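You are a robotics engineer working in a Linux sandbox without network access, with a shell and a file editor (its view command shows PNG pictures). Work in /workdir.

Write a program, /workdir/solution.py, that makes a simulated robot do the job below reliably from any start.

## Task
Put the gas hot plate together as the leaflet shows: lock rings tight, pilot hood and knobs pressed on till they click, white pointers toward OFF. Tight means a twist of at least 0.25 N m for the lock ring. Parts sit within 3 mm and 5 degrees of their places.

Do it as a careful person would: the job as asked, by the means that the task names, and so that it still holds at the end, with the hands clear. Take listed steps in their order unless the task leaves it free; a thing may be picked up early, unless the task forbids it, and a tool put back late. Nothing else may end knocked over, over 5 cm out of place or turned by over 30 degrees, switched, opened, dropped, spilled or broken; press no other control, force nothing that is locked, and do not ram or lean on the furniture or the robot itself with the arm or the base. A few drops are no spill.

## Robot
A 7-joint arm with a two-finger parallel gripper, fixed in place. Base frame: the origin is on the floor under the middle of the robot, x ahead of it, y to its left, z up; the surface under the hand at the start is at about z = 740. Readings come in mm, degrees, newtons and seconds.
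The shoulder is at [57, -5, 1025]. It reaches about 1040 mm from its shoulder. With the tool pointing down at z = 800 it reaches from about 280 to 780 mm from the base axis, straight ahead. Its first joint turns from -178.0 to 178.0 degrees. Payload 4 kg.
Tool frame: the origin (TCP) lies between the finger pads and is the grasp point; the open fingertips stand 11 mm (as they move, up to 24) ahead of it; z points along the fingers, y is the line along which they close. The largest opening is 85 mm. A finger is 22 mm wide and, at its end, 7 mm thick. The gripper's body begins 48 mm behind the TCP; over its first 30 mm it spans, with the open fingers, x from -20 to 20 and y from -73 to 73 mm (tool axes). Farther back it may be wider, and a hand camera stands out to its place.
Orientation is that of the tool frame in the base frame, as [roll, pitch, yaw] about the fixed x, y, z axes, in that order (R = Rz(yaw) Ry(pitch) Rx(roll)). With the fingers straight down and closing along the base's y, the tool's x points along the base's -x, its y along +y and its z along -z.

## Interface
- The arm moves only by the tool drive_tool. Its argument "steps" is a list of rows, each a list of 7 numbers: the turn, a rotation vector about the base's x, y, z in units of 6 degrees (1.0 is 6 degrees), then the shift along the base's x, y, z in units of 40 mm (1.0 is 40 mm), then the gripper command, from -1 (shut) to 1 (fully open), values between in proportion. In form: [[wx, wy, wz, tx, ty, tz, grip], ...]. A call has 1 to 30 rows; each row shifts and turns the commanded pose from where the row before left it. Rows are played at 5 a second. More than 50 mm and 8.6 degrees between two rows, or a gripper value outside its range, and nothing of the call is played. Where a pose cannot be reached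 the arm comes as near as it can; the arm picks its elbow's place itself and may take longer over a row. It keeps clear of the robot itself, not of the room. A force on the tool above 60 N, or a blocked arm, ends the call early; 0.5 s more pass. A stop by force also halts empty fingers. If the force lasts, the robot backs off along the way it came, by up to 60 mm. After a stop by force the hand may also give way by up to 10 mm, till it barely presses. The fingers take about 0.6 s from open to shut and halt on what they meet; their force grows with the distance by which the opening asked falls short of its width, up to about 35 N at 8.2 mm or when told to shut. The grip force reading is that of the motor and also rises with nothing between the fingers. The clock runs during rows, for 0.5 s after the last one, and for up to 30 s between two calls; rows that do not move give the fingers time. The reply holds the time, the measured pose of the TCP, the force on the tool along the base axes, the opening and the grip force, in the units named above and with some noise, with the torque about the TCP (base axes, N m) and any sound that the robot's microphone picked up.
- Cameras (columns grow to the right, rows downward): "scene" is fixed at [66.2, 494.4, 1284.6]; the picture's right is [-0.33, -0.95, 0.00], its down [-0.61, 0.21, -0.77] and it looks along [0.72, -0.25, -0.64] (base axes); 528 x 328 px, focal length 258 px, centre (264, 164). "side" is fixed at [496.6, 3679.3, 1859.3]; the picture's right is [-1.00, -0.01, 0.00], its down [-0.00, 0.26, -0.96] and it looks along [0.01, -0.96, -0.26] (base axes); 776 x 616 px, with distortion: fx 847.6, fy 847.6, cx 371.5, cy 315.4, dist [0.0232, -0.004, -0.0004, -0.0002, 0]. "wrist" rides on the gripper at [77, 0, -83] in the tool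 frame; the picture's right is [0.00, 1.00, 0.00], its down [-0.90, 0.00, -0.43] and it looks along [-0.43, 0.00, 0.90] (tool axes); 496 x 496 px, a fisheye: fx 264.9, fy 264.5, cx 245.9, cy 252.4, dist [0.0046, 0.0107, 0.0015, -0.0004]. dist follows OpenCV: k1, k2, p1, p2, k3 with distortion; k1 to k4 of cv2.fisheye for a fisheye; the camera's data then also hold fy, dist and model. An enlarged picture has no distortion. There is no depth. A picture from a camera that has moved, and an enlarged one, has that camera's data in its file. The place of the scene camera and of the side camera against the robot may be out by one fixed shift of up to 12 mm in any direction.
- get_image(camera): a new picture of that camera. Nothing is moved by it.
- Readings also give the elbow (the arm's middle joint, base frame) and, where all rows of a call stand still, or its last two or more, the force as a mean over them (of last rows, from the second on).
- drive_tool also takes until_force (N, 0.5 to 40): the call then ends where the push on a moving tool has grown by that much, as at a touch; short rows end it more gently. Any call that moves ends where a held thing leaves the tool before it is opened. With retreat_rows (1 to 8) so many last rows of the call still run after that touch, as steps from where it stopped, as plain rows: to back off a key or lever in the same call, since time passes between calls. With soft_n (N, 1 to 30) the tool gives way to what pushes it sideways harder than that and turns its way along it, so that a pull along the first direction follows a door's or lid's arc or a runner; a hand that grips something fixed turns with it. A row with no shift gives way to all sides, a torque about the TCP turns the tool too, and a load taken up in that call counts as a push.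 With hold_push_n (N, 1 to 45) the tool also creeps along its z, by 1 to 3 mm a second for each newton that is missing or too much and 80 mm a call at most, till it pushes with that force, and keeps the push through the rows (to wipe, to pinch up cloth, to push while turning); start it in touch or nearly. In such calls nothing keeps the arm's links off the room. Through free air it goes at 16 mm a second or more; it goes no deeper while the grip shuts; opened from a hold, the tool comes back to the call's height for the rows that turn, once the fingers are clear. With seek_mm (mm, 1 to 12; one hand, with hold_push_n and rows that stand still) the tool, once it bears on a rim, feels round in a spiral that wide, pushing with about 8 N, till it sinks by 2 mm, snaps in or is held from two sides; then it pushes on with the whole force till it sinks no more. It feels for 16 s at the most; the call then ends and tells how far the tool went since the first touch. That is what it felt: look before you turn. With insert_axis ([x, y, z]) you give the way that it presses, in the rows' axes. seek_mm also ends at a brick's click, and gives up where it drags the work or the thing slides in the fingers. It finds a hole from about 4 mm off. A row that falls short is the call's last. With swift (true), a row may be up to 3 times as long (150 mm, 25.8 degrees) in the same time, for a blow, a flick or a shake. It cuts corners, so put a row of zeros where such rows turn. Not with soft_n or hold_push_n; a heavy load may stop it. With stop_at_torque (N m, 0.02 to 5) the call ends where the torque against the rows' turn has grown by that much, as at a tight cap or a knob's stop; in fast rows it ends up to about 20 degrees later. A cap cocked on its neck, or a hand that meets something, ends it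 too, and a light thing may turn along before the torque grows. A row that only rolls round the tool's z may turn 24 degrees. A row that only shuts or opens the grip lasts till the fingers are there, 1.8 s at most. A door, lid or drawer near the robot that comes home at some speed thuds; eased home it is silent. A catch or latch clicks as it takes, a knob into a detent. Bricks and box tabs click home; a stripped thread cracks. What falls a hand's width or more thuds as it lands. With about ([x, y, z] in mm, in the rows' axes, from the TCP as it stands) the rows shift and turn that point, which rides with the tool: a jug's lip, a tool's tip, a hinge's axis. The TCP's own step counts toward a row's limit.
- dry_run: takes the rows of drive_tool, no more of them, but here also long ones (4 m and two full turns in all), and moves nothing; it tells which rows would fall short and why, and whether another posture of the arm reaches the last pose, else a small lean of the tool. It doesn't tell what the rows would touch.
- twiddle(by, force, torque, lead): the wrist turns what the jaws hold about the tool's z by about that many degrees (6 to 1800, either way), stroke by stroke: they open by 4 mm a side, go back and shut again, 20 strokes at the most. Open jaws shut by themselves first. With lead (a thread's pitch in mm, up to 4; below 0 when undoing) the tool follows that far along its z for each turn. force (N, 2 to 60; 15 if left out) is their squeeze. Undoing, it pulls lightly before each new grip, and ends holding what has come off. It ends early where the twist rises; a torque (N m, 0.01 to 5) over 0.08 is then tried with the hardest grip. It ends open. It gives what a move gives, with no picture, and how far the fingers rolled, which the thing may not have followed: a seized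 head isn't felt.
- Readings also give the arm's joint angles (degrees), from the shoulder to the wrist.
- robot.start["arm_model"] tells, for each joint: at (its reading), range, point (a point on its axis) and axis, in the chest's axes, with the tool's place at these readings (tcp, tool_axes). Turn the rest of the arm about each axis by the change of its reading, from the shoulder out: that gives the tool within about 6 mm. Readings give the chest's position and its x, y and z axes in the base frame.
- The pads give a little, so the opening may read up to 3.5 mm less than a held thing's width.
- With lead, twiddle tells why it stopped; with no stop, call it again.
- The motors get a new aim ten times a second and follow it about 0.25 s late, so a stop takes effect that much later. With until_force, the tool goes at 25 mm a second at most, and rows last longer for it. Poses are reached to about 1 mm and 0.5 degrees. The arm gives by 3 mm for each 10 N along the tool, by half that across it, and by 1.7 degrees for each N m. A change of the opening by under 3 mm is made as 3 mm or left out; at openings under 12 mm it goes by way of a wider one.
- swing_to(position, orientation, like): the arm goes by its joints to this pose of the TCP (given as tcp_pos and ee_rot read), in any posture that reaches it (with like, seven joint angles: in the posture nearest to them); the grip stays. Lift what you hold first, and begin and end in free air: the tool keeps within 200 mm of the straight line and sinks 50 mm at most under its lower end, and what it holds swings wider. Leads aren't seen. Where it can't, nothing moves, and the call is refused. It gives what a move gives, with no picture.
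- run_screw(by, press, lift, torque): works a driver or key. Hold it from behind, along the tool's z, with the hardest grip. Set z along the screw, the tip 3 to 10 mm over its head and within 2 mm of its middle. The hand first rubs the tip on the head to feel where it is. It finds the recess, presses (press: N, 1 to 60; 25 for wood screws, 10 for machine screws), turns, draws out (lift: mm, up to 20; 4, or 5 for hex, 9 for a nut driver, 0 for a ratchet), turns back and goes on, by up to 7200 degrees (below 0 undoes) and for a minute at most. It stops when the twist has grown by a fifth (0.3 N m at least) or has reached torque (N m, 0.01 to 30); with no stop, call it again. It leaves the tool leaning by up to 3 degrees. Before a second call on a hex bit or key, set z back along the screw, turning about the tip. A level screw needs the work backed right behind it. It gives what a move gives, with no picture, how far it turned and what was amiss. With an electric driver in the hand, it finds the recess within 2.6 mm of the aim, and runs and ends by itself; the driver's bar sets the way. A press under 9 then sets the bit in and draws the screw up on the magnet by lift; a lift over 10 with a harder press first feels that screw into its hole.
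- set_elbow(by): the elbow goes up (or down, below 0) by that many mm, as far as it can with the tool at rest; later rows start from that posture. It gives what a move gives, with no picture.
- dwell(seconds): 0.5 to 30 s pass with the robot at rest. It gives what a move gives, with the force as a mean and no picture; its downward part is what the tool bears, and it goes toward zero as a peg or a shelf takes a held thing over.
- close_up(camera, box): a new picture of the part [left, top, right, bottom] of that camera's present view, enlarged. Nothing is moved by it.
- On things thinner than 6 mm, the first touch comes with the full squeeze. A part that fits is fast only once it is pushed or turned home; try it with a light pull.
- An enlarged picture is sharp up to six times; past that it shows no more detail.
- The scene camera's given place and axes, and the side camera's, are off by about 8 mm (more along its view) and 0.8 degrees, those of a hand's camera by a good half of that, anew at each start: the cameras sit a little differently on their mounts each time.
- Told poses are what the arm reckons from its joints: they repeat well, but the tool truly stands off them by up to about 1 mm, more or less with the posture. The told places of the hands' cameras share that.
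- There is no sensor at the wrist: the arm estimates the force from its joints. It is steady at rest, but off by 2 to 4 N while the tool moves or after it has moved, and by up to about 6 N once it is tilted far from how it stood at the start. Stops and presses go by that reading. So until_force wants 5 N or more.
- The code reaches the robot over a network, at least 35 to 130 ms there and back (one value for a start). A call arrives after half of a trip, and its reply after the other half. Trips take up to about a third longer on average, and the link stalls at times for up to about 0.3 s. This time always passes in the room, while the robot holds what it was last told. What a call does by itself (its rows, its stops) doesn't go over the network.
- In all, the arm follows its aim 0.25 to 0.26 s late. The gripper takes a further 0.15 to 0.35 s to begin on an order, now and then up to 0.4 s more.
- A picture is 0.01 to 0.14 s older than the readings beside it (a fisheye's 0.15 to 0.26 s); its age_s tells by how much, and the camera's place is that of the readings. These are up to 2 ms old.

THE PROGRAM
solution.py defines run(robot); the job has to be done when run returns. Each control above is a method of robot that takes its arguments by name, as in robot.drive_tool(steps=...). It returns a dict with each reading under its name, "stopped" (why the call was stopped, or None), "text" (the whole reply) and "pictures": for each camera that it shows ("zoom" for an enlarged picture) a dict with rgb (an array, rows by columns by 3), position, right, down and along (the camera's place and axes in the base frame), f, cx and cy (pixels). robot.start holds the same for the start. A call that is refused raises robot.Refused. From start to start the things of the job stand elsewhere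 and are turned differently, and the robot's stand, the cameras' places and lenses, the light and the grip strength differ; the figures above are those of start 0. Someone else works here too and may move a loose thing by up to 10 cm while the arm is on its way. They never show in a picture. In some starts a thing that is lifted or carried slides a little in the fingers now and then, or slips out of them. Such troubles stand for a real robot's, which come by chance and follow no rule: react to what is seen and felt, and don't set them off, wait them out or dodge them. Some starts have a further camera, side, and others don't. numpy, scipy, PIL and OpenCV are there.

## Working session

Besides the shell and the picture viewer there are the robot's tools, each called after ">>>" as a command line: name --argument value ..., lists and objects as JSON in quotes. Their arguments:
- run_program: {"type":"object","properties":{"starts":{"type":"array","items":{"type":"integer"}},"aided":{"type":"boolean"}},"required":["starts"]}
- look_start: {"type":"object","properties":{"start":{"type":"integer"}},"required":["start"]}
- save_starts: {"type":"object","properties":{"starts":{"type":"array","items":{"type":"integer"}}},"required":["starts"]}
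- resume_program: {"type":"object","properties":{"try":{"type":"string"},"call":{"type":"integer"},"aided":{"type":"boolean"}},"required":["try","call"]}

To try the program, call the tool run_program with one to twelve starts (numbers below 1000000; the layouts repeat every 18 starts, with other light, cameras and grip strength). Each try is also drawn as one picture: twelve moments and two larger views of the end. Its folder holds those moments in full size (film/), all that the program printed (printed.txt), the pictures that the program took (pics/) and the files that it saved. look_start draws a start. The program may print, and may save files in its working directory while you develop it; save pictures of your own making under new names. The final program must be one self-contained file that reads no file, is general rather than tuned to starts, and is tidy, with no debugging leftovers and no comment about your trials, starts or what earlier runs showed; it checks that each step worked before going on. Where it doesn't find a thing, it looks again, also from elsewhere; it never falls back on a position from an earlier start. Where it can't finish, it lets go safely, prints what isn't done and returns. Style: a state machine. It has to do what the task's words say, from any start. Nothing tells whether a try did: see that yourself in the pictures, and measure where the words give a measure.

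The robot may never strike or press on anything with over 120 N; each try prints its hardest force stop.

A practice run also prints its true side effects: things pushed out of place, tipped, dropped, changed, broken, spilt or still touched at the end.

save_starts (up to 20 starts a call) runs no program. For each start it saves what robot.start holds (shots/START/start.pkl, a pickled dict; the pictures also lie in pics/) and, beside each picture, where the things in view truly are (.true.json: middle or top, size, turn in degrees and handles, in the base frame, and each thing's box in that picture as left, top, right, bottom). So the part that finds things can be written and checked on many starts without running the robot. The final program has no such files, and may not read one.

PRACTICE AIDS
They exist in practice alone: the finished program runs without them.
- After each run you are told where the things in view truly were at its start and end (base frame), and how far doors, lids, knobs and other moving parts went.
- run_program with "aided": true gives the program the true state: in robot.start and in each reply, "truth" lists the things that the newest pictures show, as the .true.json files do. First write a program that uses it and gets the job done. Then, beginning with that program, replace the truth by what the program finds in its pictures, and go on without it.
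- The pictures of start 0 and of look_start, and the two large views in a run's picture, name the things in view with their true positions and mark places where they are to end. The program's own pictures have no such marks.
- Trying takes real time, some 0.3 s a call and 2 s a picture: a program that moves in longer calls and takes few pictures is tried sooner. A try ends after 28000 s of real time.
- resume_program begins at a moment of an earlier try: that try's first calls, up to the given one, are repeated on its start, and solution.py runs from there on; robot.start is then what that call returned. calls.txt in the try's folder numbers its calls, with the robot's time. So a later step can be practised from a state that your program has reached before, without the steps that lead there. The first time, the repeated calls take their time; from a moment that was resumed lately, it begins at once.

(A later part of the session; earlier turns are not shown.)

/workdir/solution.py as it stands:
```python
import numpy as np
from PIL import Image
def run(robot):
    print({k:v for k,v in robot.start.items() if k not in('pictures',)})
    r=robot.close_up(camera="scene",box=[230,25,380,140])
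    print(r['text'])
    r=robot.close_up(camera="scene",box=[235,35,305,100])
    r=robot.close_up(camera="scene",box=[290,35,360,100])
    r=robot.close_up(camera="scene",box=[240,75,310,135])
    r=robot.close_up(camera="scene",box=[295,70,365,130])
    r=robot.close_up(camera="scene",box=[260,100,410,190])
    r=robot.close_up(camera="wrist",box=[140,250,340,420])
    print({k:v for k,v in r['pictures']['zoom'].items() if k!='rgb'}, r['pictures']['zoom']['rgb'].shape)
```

View /tmp/scenes0.png

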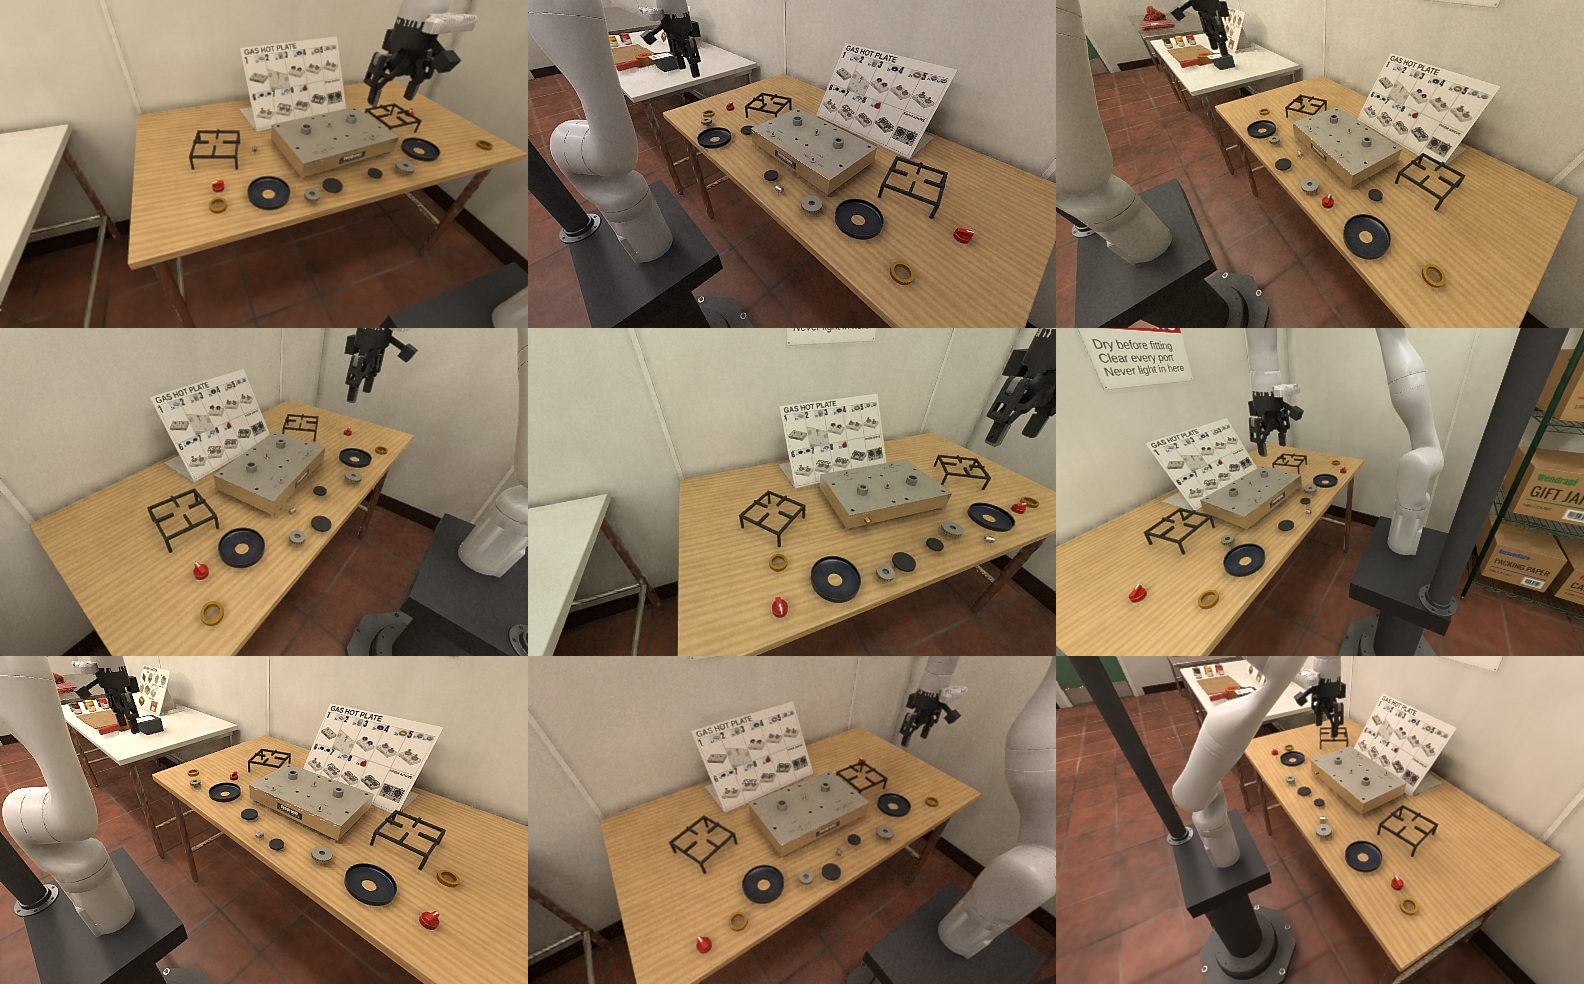

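View /tmp/scenes1.png

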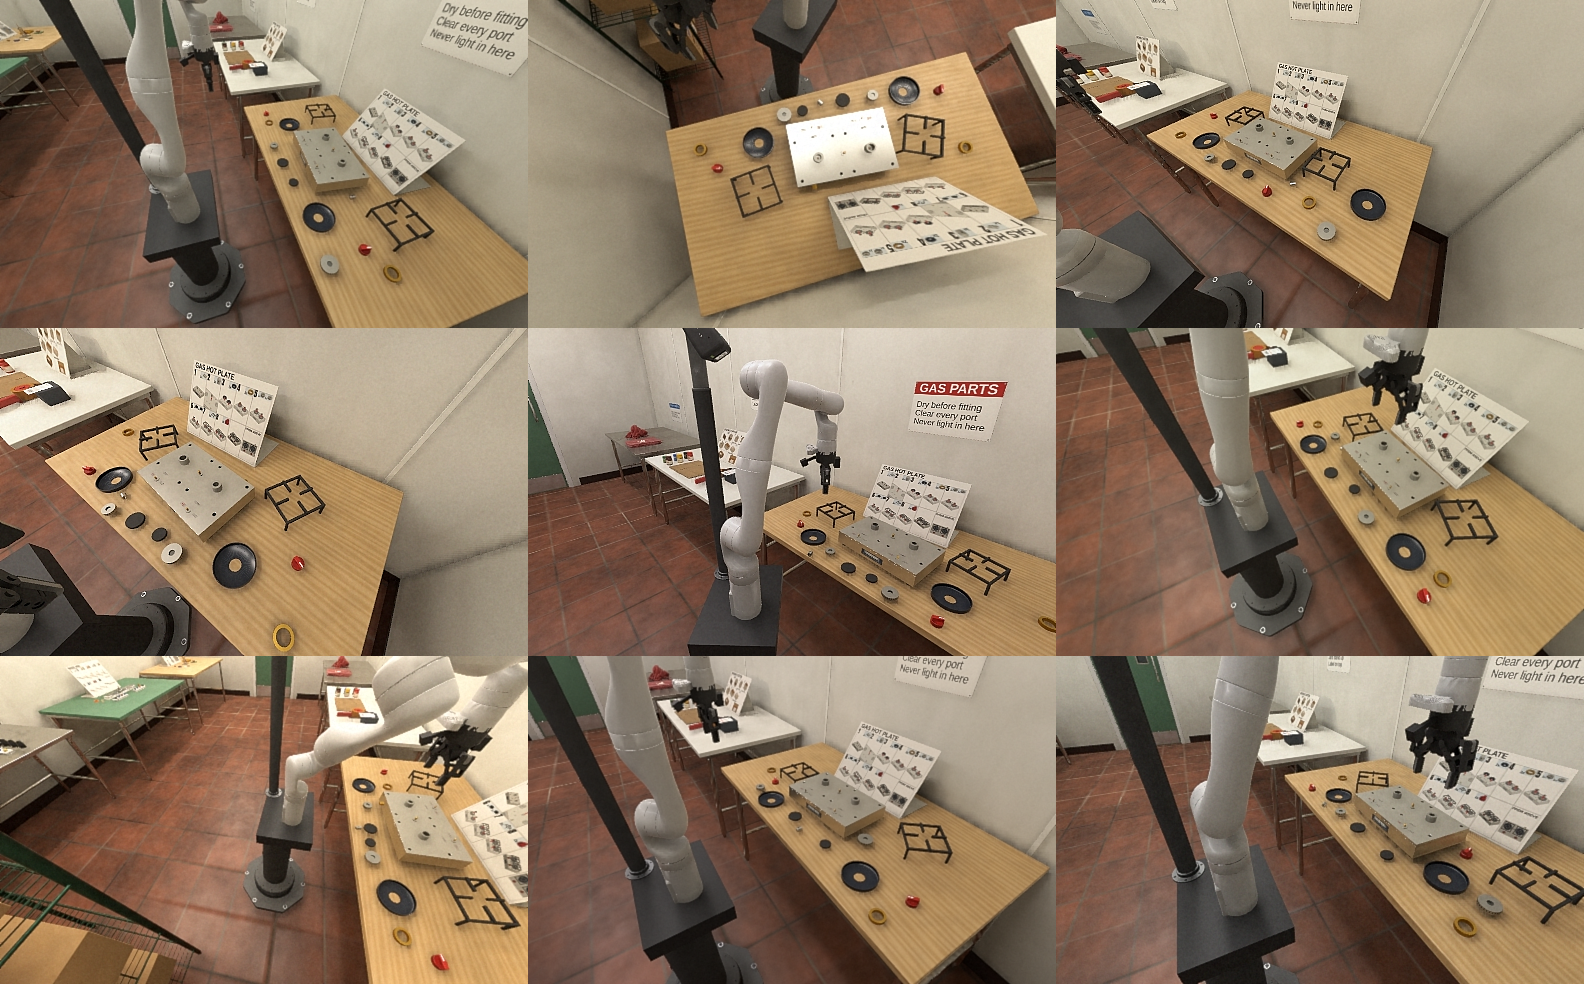

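```bash
cd /workdir; cat > /tmp/a.py <<'EOF'
import pickle, json, numpy as np, cv2, glob
from PIL import Image
tiles=[]
for s in range(18):
    d=pickle.load(open(f'shots/{s}/start.pkl','rb'))
    T={}
    for f in glob.glob(f'shots/{s}/pics/*.true.json'):
        for t in json.load(open(f))['things']: T[(t['name'],tuple(t['centre']))]=t
    im=np.full((360,520,3),255,np.uint8)
    def P(x,y): return (int(260-y/3.4),int(320-x/3.4))
    for r in (300,780,850): cv2.circle(im,P(0,0),int(r/3.4),(200,200,255),1)
    out=[]
    for t in T.values():
        x,y,_=t['centre'];a=np.radians(t['yaw']);w,h,_=t['size']
        R=np.array([[np.cos(a),-np.sin(a)],[np.sin(a),np.cos(a)]])
        col={'gas knob':(255,0,0),'lock ring':(200,150,0),'pilot hood':(255,0,255),'drip bowl':(0,0,200)}.get(t['name'],(0,0,0))
        if t['name'] in('gas hot plate','pan grate','pilot hood'):
            pts=np.array([P(*(R@np.array([i*w/2,j*h/2])+[x,y])) for i,j in((1,1),(1,-1),(-1,-1),(-1,1))])
            cv2.polylines(im,[pts],True,col,1)
        else: cv2.circle(im,P(x,y),int(w/2/3.4),col,1)
        cv2.line(im,P(x,y),P(*(R@np.array([w/2,0])+[x,y])),col,1)
        out.append((t['name'],round(np.hypot(x,y)),t['tilt']))
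    cv2.drawMarker(im,P(*d['tcp_pos'][:2]),(0,150,0))
    cv2.drawMarker(im,P(*d['pictures']['scene']['position'][:2]),(0,150,150),cv2.MARKER_SQUARE,8)
    cv2.putText(im,str(s),(10,30),0,1,(0,0,0))
    print(s,len(T),[o for o in out if o[1]>760 or (o[2]!=0 and o[0]!='pilot hood')], min(o[1] for o in out))
    tiles.append(im)
for k in range(2):
    Image.fromarray(np.vstack([np.hstack(tiles[k*9+3*i:k*9+3*i+3]) for i in range(3)])).save(f'/tmp/top{k}.png')
EOF
python3 /tmp/a.py
```

```text
0 14 [('pan grate', 873, 0), ('pan grate', 773, 0), ('gas knob', 761, 0), ('gas knob', 874, 0), ('pilot hood', 806, 90)] 508
1 14 [('gas knob', 794, 0)] 406
2 14 [('pan grate', 816, 0), ('pan grate', 864, 0), ('gas knob', 930, 0)] 480
3 14 [('pan grate', 833, 0), ('pan grate', 844, 0)] 452
4 14 [('pan grate', 849, 0), ('pan grate', 852, 0)] 505
5 14 [('pan grate', 802, 0), ('pan grate', 795, 0), ('gas knob', 814, 0)] 424
6 14 [('pan grate', 884, 0), ('pan grate', 849, 0), ('lock ring', 867, 0)] 485
7 14 [('pan grate', 806, 0), ('gas knob', 832, 0)] 409
8 14 [('pan grate', 915, 0), ('lock ring', 771, 0)] 400
9 12 [('drip bowl', 795, 0), ('pan grate', 992, 0), ('pan grate', 837, 0), ('lock ring', 780, 0)] 510
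10 14 [('pan grate', 768, 0), ('pan grate', 774, 0), ('lock ring', 932, 0)] 441
11 14 [('pan grate', 826, 0), ('gas knob', 882, 0)] 471
12 14 [('pan grate', 832, 0), ('lock ring', 809, 0)] 384
13 14 [('pan grate', 917, 0), ('lock ring', 992, 0)] 399
14 14 [] 407
15 14 [('pan grate', 832, 0)] 363
16 14 [('pan grate', 832, 0), ('pan grate', 879, 0), ('lock ring', 863, 0)] 515
17 14 [('pan grate', 883, 0), ('pan grate', 846, 0), ('lock ring', 906, 0), ('gas knob', 770, 0)] 519
```

View /tmp/top0.png

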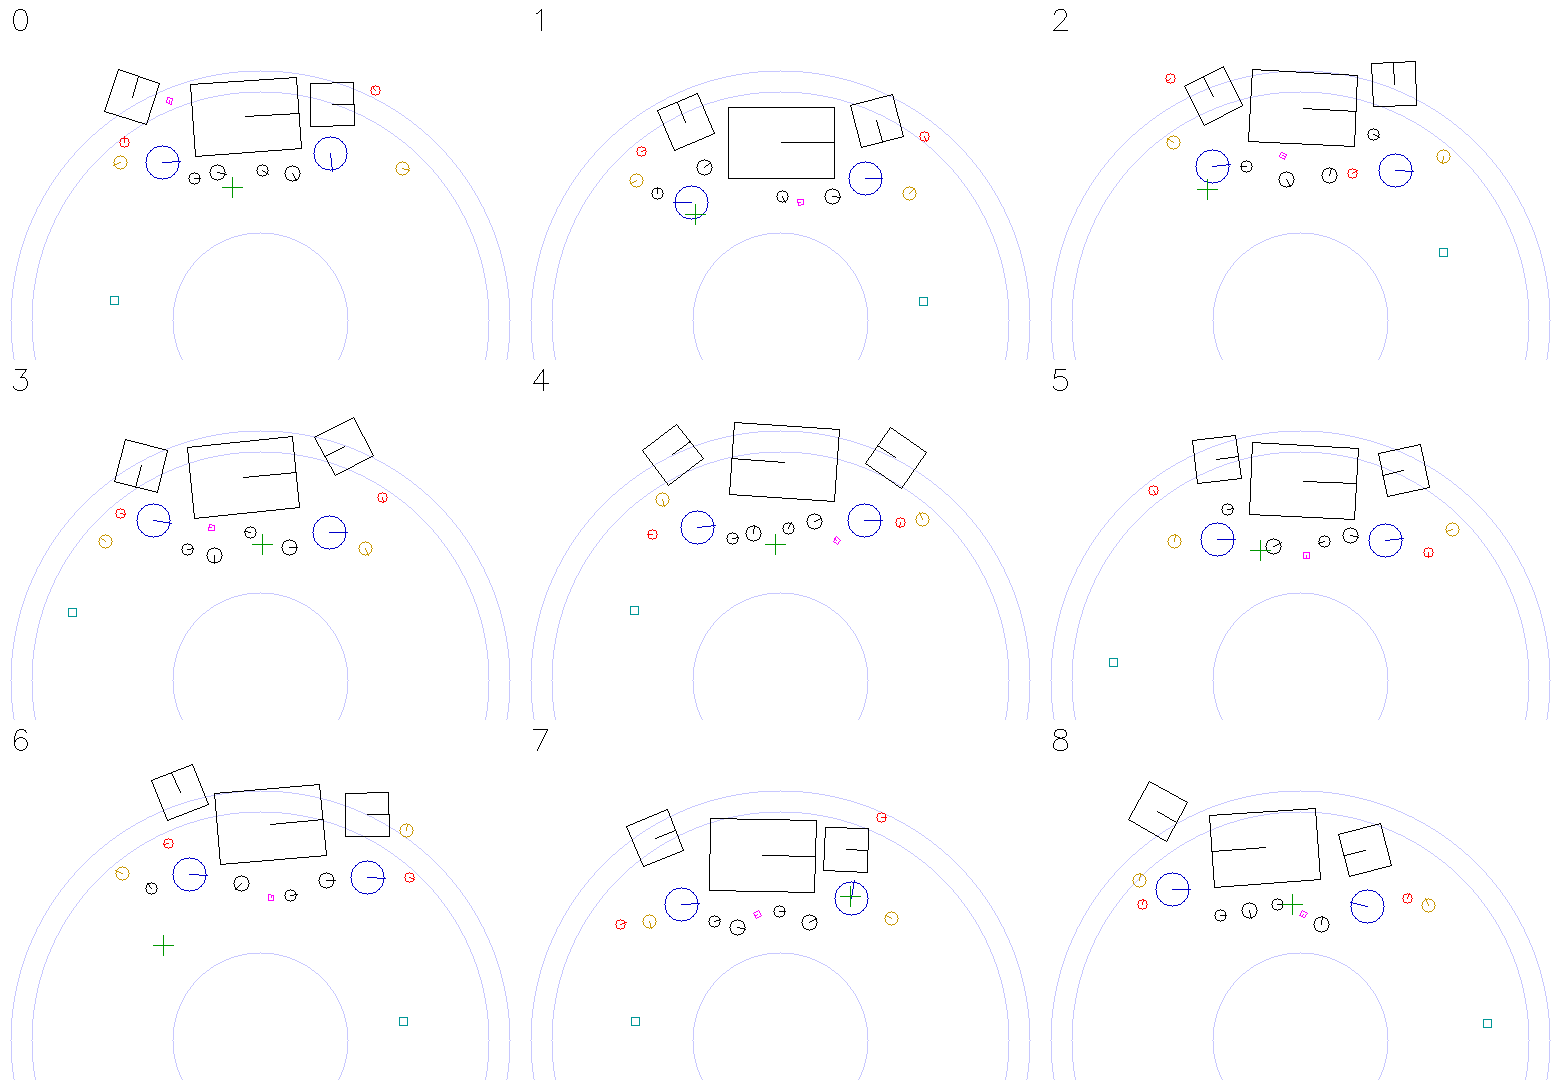

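View /tmp/top1.png

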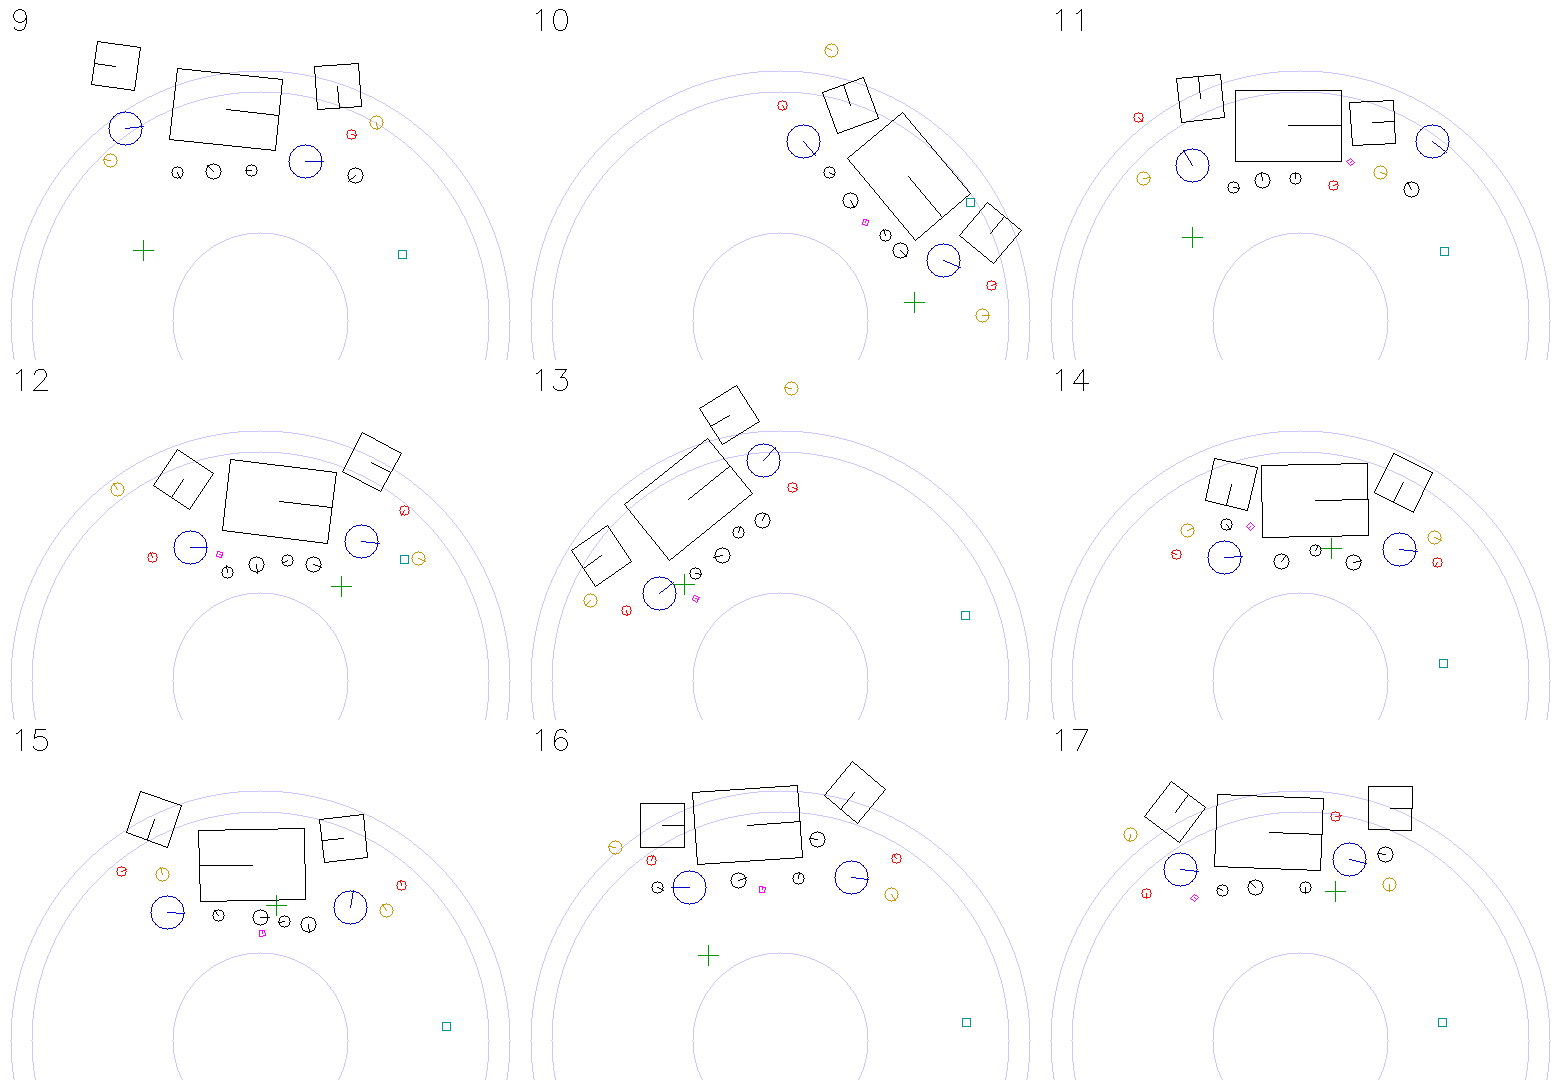

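```bash
mkdir -p /workdir/dev; cd /workdir/dev; cat > xlib.py <<'EOF'
import time, pickle
import numpy as np, cv2
from scipy.spatial.transform import Rotation as Rot
np.set_printoptions(precision=2,suppress=True,linewidth=160)
def rpy(e): return Rot.from_euler('xyz',e,degrees=True).as_matrix()
def Rz(a): return Rot.from_euler('z',a,degrees=True).as_matrix()
def Ry(a): return Rot.from_euler('y',a,degrees=True).as_matrix()
def Rx(a): return Rot.from_euler('x',a,degrees=True).as_matrix()
DOWN=np.diag([-1.,1,-1])
def ori(yaw,lean=0): return Rz(yaw)@Ry(-lean)@DOWN
class X:
    def __init__(s,robot):
        s.r=robot; s.last=robot.start; s.g=s.last['width']; s.g=min(85,s.g); s.log=[]
    @property
    def p(s): return np.array(s.last['tcp_pos'],float)
    @property
    def R(s): return rpy(s.last['ee_rot'])
    def show(s,tag=''):
        l=s.last
        print(tag,l['clock'],l['tcp_pos'],l['ee_rot'],'F',l['ft_force'],'T',l['ft_torque'],'w',l['width'],l['gripper_force'],'q',l['joint angles'],'stop',l['stopped'], [x for x in l['text'].split('\n') if x.split(':')[0] not in ('clock','tcp_pos','ee_rot','ft_force','ft_torque','width','gripper_force','joint angles','elbow','chest position','chest axes')])
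    def rows(s,rows,**k):
        s.last=s.r.drive_tool(steps=[[float(v) for v in r] for r in rows],**k); return s.last
    def gv(s): return float(np.clip(s.g/42.5-1,-1,1))
    def go(s,p,R=None,g=None,step=40,dstep=7,**k):
        if g is not None: s.g=g
        R=s.R if R is None else R
        d=np.array(p,float)-s.p; w=Rot.from_matrix(R@s.R.T).as_rotvec(degrees=True)
        n=int(max(1,np.ceil(np.linalg.norm(d)/step),np.ceil(np.linalg.norm(w)/dstep)))
        rows=[[*(w/n/6),*(d/n/40),s.gv()]]*n
        for i in range(0,n,30):
            s.rows(rows[i:i+30],**k)
            if s.last['stopped']: break
        return s.last
    def grip(s,g,n=1):
        s.g=g; return s.rows([[0]*6+[s.gv()]]*n)
    def pic(s,cam='wrist',tag=''):
        r=s.r.get_image(camera=cam); s.last=r if 'tcp_pos' in r else s.last
        c=r['pictures'][cam]; s.keep(tag,c); return c
    def keep(s,tag,c):
        s.log.append(dict(tag=tag,cam=c,p=s.p,R=s.R,w=s.last['width'],truth=s.last.get('truth')))
    def save(s): pickle.dump(s.log,open('log.pkl','wb'))
    def wcam(s):
        c0=s.r.start['pictures'].get('wrist') or s.cw
        R=s.R
        return dict(position=s.p+R@np.array([77,0,-83.]),right=R@[0,1,0],down=R@np.array([-.9025,0,-.4307]),along=R@np.array([-.4307,0,.9025]),f=264.9,fy=264.5,cx=245.9,cy=252.4,dist=[0.0046,0.0107,0.0015,-0.0004],model='fisheye')
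    def zoom(s,P,half,tag=''):
        c=dict(position=s.p+s.R@np.array([77,0,-83.]),right=s.R@[0,1,0],down=s.R@np.array([-.9025,0,-.4307]),along=s.R@np.array([-.4307,0,.9025]),f=264.9,fy=264.5,cx=245.9,cy=252.4,dist=[0.0046,0.0107,0.0015,-0.0004],model='fisheye')
        u,v=project(c,np.array([P],float))[0]
        h=max(20,half*264.9/np.linalg.norm(np.array(P)-c['position']))
        box=[int(max(0,u-h)),int(max(0,v-h)),int(min(496,u+h)),int(min(496,v+h))]
        r=s.r.close_up(camera='wrist',box=box); z=r['pictures']['zoom']; s.keep(tag,z); return z
def axes(c): return np.array([c['right'],c['down'],c['along']],float)
def project(c,P):
    q=(np.asarray(P,float)-c['position'])@axes(c).T
    if c.get('model')=='fisheye':
        r=np.hypot(q[...,0],q[...,1]); t=np.arctan2(r,q[...,2]); k=c['dist']
        td=t*(1+k[0]*t**2+k[1]*t**4+k[2]*t**6+k[3]*t**8); sc=td/np.maximum(r,1e-9)
        return np.stack([c['cx']+c['f']*q[...,0]*sc,c['cy']+c['fy']*q[...,1]*sc],-1)
    return np.stack([c['cx']+c['f']*q[...,0]/q[...,2],c['cy']+c.get('fy',c['f'])*q[...,1]/q[...,2]],-1)
EOF
cat > e1.py <<'EOF'
def run(robot):
    import os
    print(os.getcwd(), os.path.exists('/workdir/dev'))
    x=X(robot); t=time.time()
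    x.go([640,50,1000],ori(0,30)); x.show(); print(x.last.keys(), list(x.last.get('pictures',{})), time.time()-t)
    c=x.pic(); print(time.time()-t)
    for z in (800,930):
        for y in (-80,-10,60,130,200):
            x.zoom([880+(z-800)*.4,y,z+30],75,'leaf')
    print(time.time()-t)
    x.go([691,48,920],ori(0,0)); x.show()
    x.pic(tag='plate')
    x.zoom([715,140,815],40,'post'); x.zoom([722,50,815],25,'pilot'); x.zoom([725,-40,815],40,'post')
    x.zoom([610,135,815],45,'stem');x.zoom([620,-50,815],45,'stem')
    x.save()
EOF
cat xlib.py e1.py > ../solution.py
```

```text
(no output)
```

>>> run_program --starts '[0]'

```text
start 0: the program ran to its end; ended at 6 s after 19 calls; force stops 0; side effects: none; picture: runs/003_start0/film.png
truly, at the start (base frame, mm): gas hot plate middle [691.0, 48.0, 786.0], turned -86.0 degrees; drip bowl middle [535.0, 330.0, 748.0], turned -87.0 degrees; large burner head middle [498.0, -112.0, 752.0], turned -151.0 degrees; large burner cap middle [502.0, 143.0, 747.0], turned -104.0 degrees; pan grate middle [757.0, 435.0, 771.0], turned -18.0 degrees; drip bowl middle [565.0, -241.0, 748.0], turned -174.0 degrees; small burner head middle [480.0, 223.0, 752.0], turned -89.0 degrees; small burner cap middle [508.0, -10.0, 747.0], turned -126.0 degrees; pan grate middle [733.0, -246.0, 771.0], turned -89.0 degrees; lock ring middle [536.0, 476.0, 746.0], turned 120.0 degrees; gas knob middle [605.0, 462.0, 753.0], turned -2.0 degrees; lock ring middle [515.0, -486.0, 746.0], turned -108.0 degrees; gas knob middle [781.0, -392.0, 753.0], turned 37.0 degrees; pilot hood middle [745.0, 307.0, 749.0], turned 167.0 degrees
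truly, at the end (base frame, mm): gas hot plate middle [691.0, 48.0, 786.0], turned -86.0 degrees; drip bowl middle [535.0, 330.0, 748.0], turned -87.0 degrees; large burner head middle [498.0, -112.0, 752.0], turned -151.0 degrees; large burner cap middle [502.0, 143.0, 747.0], turned -104.0 degrees; pan grate middle [757.0, 435.0, 771.0], turned -18.0 degrees; drip bowl middle [565.0, -241.0, 748.0], turned -174.0 degrees; small burner head middle [480.0, 223.0, 752.0], turned -89.0 degrees; small burner cap middle [508.0, -10.0, 747.0], turned -126.0 degrees; pan grate middle [733.0, -246.0, 771.0], turned -89.0 degrees; lock ring middle [536.0, 476.0, 746.0], turned 120.0 degrees; gas knob middle [605.0, 462.0, 753.0], turned -2.0 degrees; lock ring middle [515.0, -486.0, 746.0], turned -108.0 degrees; gas knob middle [781.0, -392.0, 753.0], turned 37.0 degrees; pilot hood middle [745.0, 307.0, 749.0], turned 167.0 degrees; leaflet middle [968.0, 65.0, 873.0], turned -84.0 degrees
/workdir/runs/003_start0 True
 1.6 [639.6, 50.1, 999.7] [179.8, 29.7, 179.9] F [-0.8, 1.1, -0.2] T [0.0, -0.31, 0.12] w 85.3 0.0 q [-27.9, 30.4, -52.2, 95.7, 47.6, 42.8, 136.1] stop None ["joints allow a turn about the tool's z of: [360.0, -50.0]"]
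dict_keys(['stopped', 'text', 'clock', 'tcp_pos', 'ee_rot', 'ft_force', 'ft_torque', 'width', 'gripper_force', 'joint angles', 'elbow', "joints allow a turn about the tool's z of", 'chest position', 'chest axes', 'pictures']) [] 0.5498461723327637
1.7120540142059326
9.708247184753418
 5.1 [691.1, 48.0, 919.7] [-179.8, 0.1, -179.8] F [-0.8, -1.4, 1.7] T [0.38, 0.03, 0.19] w 85.3 0.0 q [-11.7, 57.8, -48.1, 49.9, 39.4, 84.9, 157.1] stop None ["joints allow a turn about the tool's z of: [360.0, -20.0]"]
```

```bash
cd /workdir; ls runs/002*/ runs/002*/pics
```

```text
ls: cannot access 'runs/002*/': No such file or directory
ls: cannot access 'runs/002*/pics': No such file or directory
```

```bash
cd /workdir; cat > dev/sheet.py <<'EOF'
import sys,pickle,numpy as np,cv2
from PIL import Image
def sheet(ims,out,cols=3,size=496):
    T=[]
    for im in ims:
        t=np.zeros((size,size,3),np.uint8); k=size/max(im.shape[:2]); im=cv2.resize(im,None,fx=k,fy=k,interpolation=cv2.INTER_AREA if k<1 else cv2.INTER_CUBIC)
        if im.ndim==2: im=np.dstack([im]*3)
        t[:im.shape[0],:im.shape[1]]=im[:size,:size]; T.append(t)
    while len(T)%cols: T.append(np.zeros_like(T[0]))
    Image.fromarray(np.vstack([np.hstack(T[i:i+cols]) for i in range(0,len(T),cols)])).save(out)
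if __name__=='__main__':
    L=pickle.load(open(sys.argv[1]+'/log.pkl','rb'))
    idx=eval(sys.argv[2]); cols=int(sys.argv[3]) if len(sys.argv)>3 else 3
    size=int(sys.argv[4]) if len(sys.argv)>4 else 496
    ims=[]
    for i in idx:
        im=L[i]['cam']['rgb'][::-1,::-1].copy() if L[i]['cam']['rgb'].shape[1]!=528 else L[i]['cam']['rgb'].copy()
        cv2.putText(im,f"{i} {L[i]['tag']}",(5,18),0,.55,(0,255,0),1); ims.append(im)
    sheet(ims,'/tmp/s.png',cols,size)
EOF
python3 dev/sheet.py runs/003_start0 '[10,9,8,7,5,4,3,2]' 4 450
```

```text
(no output)
```

View /tmp/s.png

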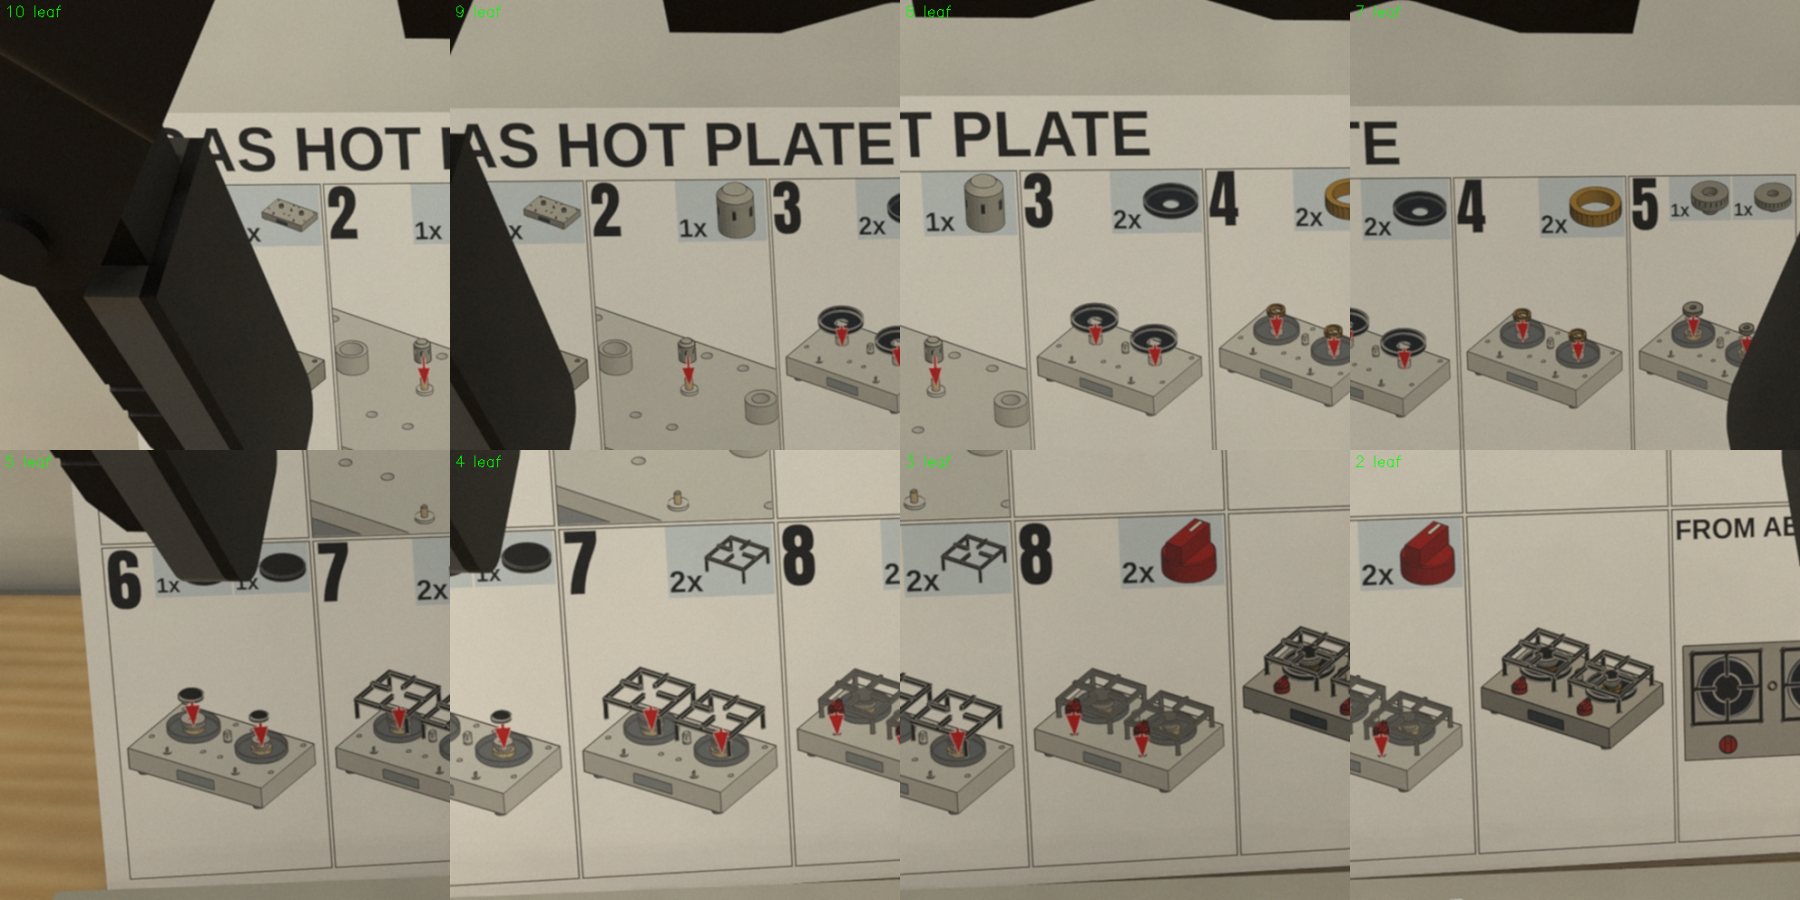

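```bash
cd /workdir; python3 dev/sheet.py runs/003_start0 '[11,12,13,14,15,16]' 3 560
```

```text
(no output)
```

View /tmp/s.png

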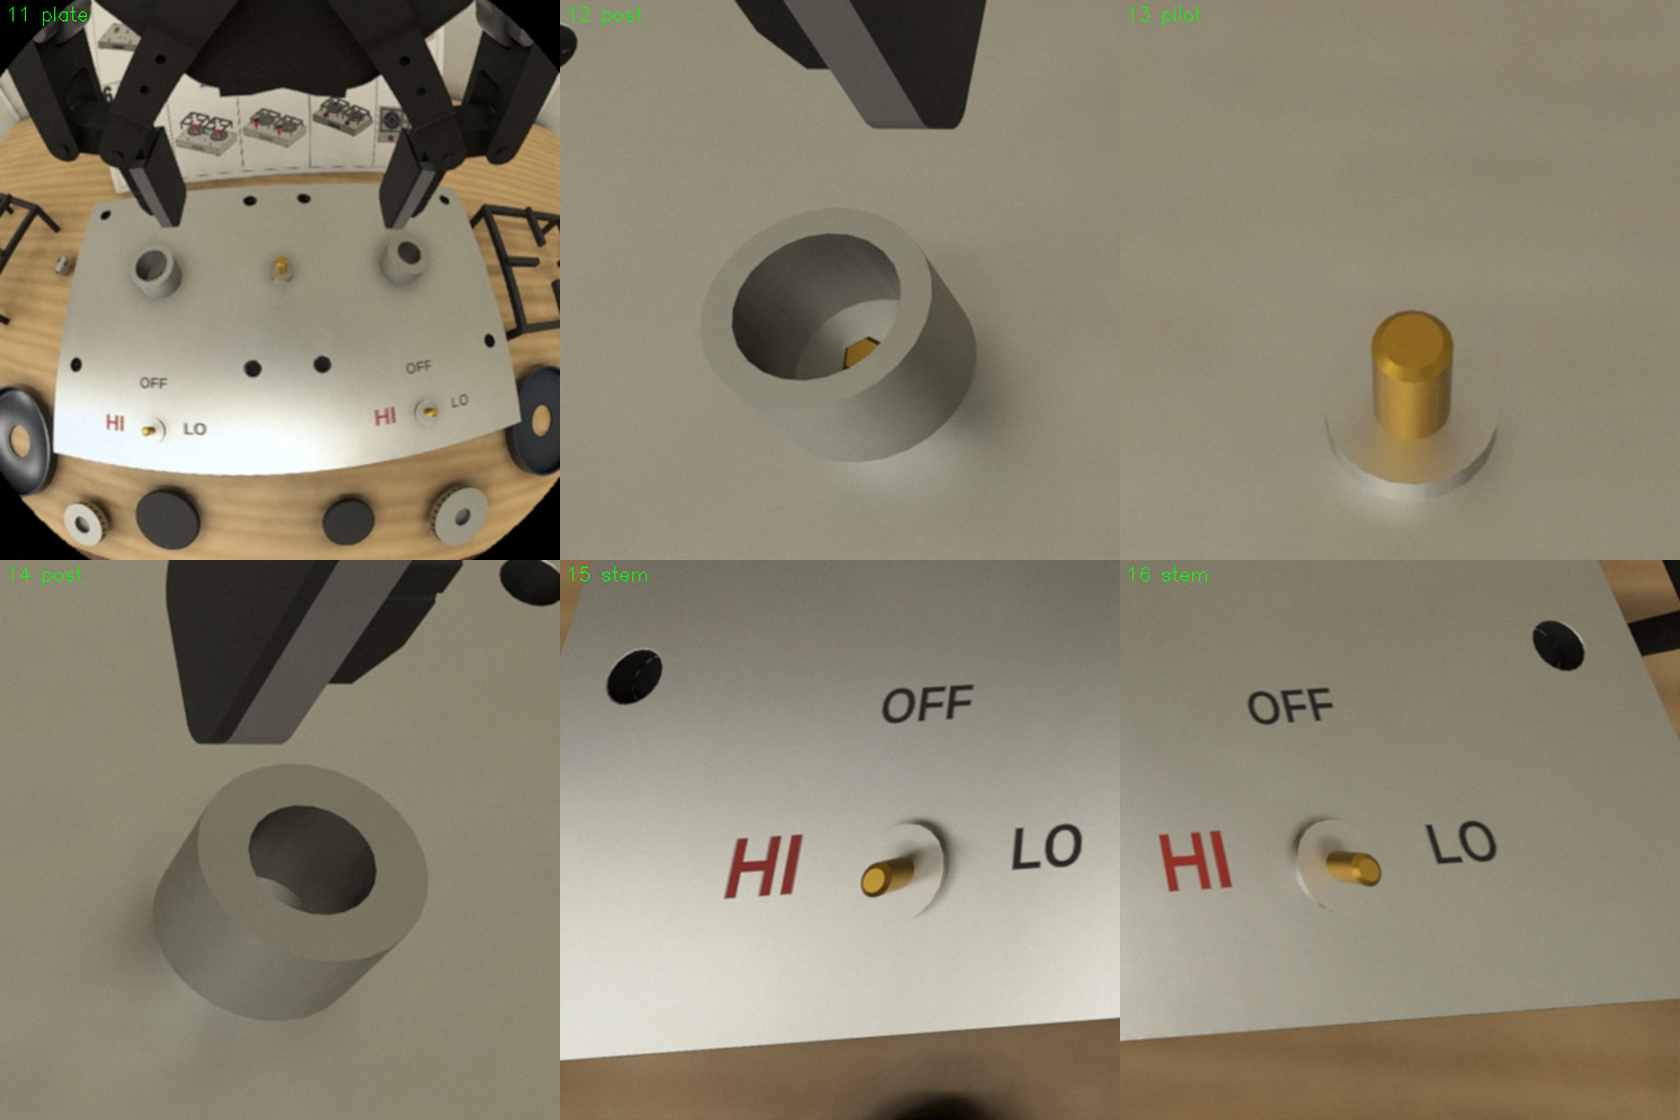

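```bash
cd /workdir/dev; cat > e2.py <<'EOF'
def run(robot):
    x=X(robot)
    def look(P,half,tag,yaw,lean,dist=190):
        R=ori(yaw,lean); P=np.array(P,float)
        al=R@np.array([-.25,0,.968]); cam=P-al*dist; p=cam-R@np.array([77,0,-83.])
        x.go([*x.p[:2],max(x.p[2],900)]); x.go([*p[:2],max(p[2],900)],R); x.go(p,R); x.show(tag)
        x.zoom(P,half,tag)
    for P,h,tag,yaw in (([745,307,749],20,'hood',20),([757,435,771],120,'grate',30),([605,462,753],30,'knob',40),([536,476,746],35,'ring',40),([535,330,748],75,'bowl',30),([480,223,752],35,'shead',0),([502,143,747],40,'lcap',0),([508,-10,747],35,'scap',0),([498,-112,752],40,'lhead',0)):
        look(P,h,tag,yaw,-10,200 if h<70 else 260)
    for P,h,tag,yaw in (([498,-112,752],40,'lhead',-40),([508,-10,747],35,'scap',-70),([502,143,747],40,'lcap',70),([480,223,752],35,'shead',60),([535,330,748],75,'bowl',60),([536,476,746],35,'ring',70),([605,462,753],30,'knob',60),([757,435,771],120,'grate',50),([745,307,749],20,'hood',10)):
        look(P,h,tag,yaw,45,300)
    x.save()
EOF
cat xlib.py e2.py > ../solution.py
```

```text
(no output)
```

>>> run_program --starts '[0]' --aided true

```text
start 0: the program ran to its end; ended at 83 s after 72 calls; force stops 0; side effects: none; picture: runs/004_start0/film.png
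truly, at the start (base frame, mm): gas hot plate middle [691.0, 48.0, 786.0], turned -86.0 degrees; drip bowl middle [535.0, 330.0, 748.0], turned -87.0 degrees; large burner head middle [498.0, -112.0, 752.0], turned -151.0 degrees; large burner cap middle [502.0, 143.0, 747.0], turned -104.0 degrees; pan grate middle [757.0, 435.0, 771.0], turned -18.0 degrees; drip bowl middle [565.0, -241.0, 748.0], turned -174.0 degrees; small burner head middle [480.0, 223.0, 752.0], turned -89.0 degrees; small burner cap middle [508.0, -10.0, 747.0], turned -126.0 degrees; pan grate middle [733.0, -246.0, 771.0], turned -89.0 degrees; lock ring middle [536.0, 476.0, 746.0], turned 120.0 degrees; gas knob middle [605.0, 462.0, 753.0], turned -2.0 degrees; lock ring middle [515.0, -486.0, 746.0], turned -108.0 degrees; gas knob middle [781.0, -392.0, 753.0], turned 37.0 degrees; pilot hood middle [745.0, 307.0, 749.0], turned 167.0 degrees
truly, at the end (base frame, mm): gas hot plate middle [691.0, 48.0, 786.0], turned -86.0 degrees; drip bowl middle [535.0, 330.0, 748.0], turned -87.0 degrees; large burner head middle [498.0, -112.0, 752.0], turned -151.0 degrees; large burner cap middle [502.0, 143.0, 747.0], turned -104.0 degrees; pan grate middle [757.0, 435.0, 771.0], turned -18.0 degrees; drip bowl middle [565.0, -241.0, 748.0], turned -174.0 degrees; small burner head middle [480.0, 223.0, 752.0], turned -89.0 degrees; small burner cap middle [508.0, -10.0, 747.0], turned -126.0 degrees; pan grate middle [733.0, -246.0, 771.0], turned -89.0 degrees; lock ring middle [536.0, 476.0, 746.0], turned 120.0 degrees; gas knob middle [605.0, 462.0, 753.0], turned -2.0 degrees; lock ring middle [515.0, -486.0, 746.0], turned -108.0 degrees; gas knob middle [781.0, -392.0, 753.0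], turned 37.0 degrees; pilot hood middle [745.0, 307.0, 749.0], turned 167.0 degrees; leaflet middle [968.0, 65.0, 873.0], turned -84.0 degrees
8, 27.7, -62.3, 144.8, 87.7, 63.0, 32.0] stop None ['out of reach, approached as far as the arm can: row 1 (row 1: joint 4 at its end (1 is at the shoulder); short by 16.0 mm and 6.0 degrees)', "joints allow a turn about the tool's z of: [200.0, -140.0]"]
scap 57.2 [458.8, 126.5, 895.7] [179.6, 45.1, 109.9] F [2.9, 1.0, 4.2] T [0.57, 0.43, -0.38] w 85.3 0.0 q [17.1, 48.6, -47.0, 100.5, 63.0, 93.2, 20.1] stop None ["joints allow a turn about the tool's z of: [210.0, -160.0]"]
lcap 61.8 [457.2, 75.4, 900.0] [-180.0, 44.9, 170.0] F [-0.6, -0.4, 0.3] T [0.07, -0.1, 0.07] w 85.3 0.1 q [-17.9, 41.9, -73.1, 145.1, 106.8, 74.5, 38.5] stop None ['out of reach, approached as far as the arm can: row 1 (row 1: joint 4 at its end (1 is at the shoulder); short by 6.0 mm and 6.0 degrees)', "joints allow a turn about the tool's z of: [220.0, -140.0]"]
shead 64.9 [457.3, 77.4, 901.6] [-179.4, 44.7, 172.0] F [0.1, -1.8, 2.0] T [0.1, 0.04, 0.18] w 85.3 0.1 q [-20.8, 53.7, -86.2, 145.1, 104.5, 89.4, 44.3] stop None ['out of reach, approached as far as the arm can: row 1 (row 1: joint 4 at its end (1 is at the shoulder); short by 5.0 mm and 6.0 degrees)', "joints allow a turn about the tool's z of: [220.0, -130.0]"]
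bowl 67.6 [461.2, 91.7, 902.9] [-179.3, 43.9, 178.5] F [-0.5, -0.6, 0.9] T [-0.06, -0.03, 0.07] w 85.3 0.1 q [-24.4, 51.9, -86.0, 144.9, 107.7, 82.2, 51.1] stop None ['out of reach, approached as far as the arm can: row 1 (row 1: joint 4 at its end (1 is at the shoulder); short by 5.0 mm and 3.0 degrees)', "joints allow a turn about the tool's z of: [230.0, -130.0]"]
ring 72.5 [486.0, 339.3, 894.1] [179.6, 45.0, -110.6] F [0.3, -1.1, 1.5] T [-0.05, 0.29, 0.32] w 85.3 0.0 q [-23.2, 59.4, -74.8, 117.2, 94.8, 22.6, 143.5] stop None ["joints allow a turn about the tool's z of: [320.0, -30.0]"]
knob 75.6 [532.7, 335.4, 901.0] [180.0, 45.1, -119.9] F [-3.3, -1.1, 0.8] T [-0.07, -0.28, -0.04] w 85.3 0.2 q [-21.1, 58.0, -73.0, 113.9, 102.1, 25.7, 129.5] stop None ["joints allow a turn about the tool's z of: [320.0, -130.0]"]
grate 79.0 [663.4, 323.0, 919.1] [179.9, 45.1, -130.1] F [-2.8, -1.0, -0.4] T [0.17, -0.22, 0.09] w 85.3 0.1 q [-17.9, 61.6, -71.4, 93.9, 85.1, 30.2, 147.2] stop None ["joints allow a turn about the tool's z of: [360.0, -20.0]"]
hood 83.0 [602.7, 281.9, 897.1] [-179.6, 44.6, -169.7] F [-0.8, -1.6, 2.3] T [0.2, 0.02, 0.16] w 85.3 0.0 q [-3.4, 55.3, -67.2, 110.5, 111.5, 64.2, 73.2] stop None ["joints allow a turn about the tool's z of: [280.0, -110.0]"]
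```

```bash
cd /workdir; d=$(ls -d runs/* | tail -1); echo $d; python3 dev/sheet.py $d 'range(9)' 3 496; cp /tmp/s.png /tmp/s1.png;  python3 dev/sheet.py $d 'range(9,18)' 3 496
```

```text
runs/004_start0
```

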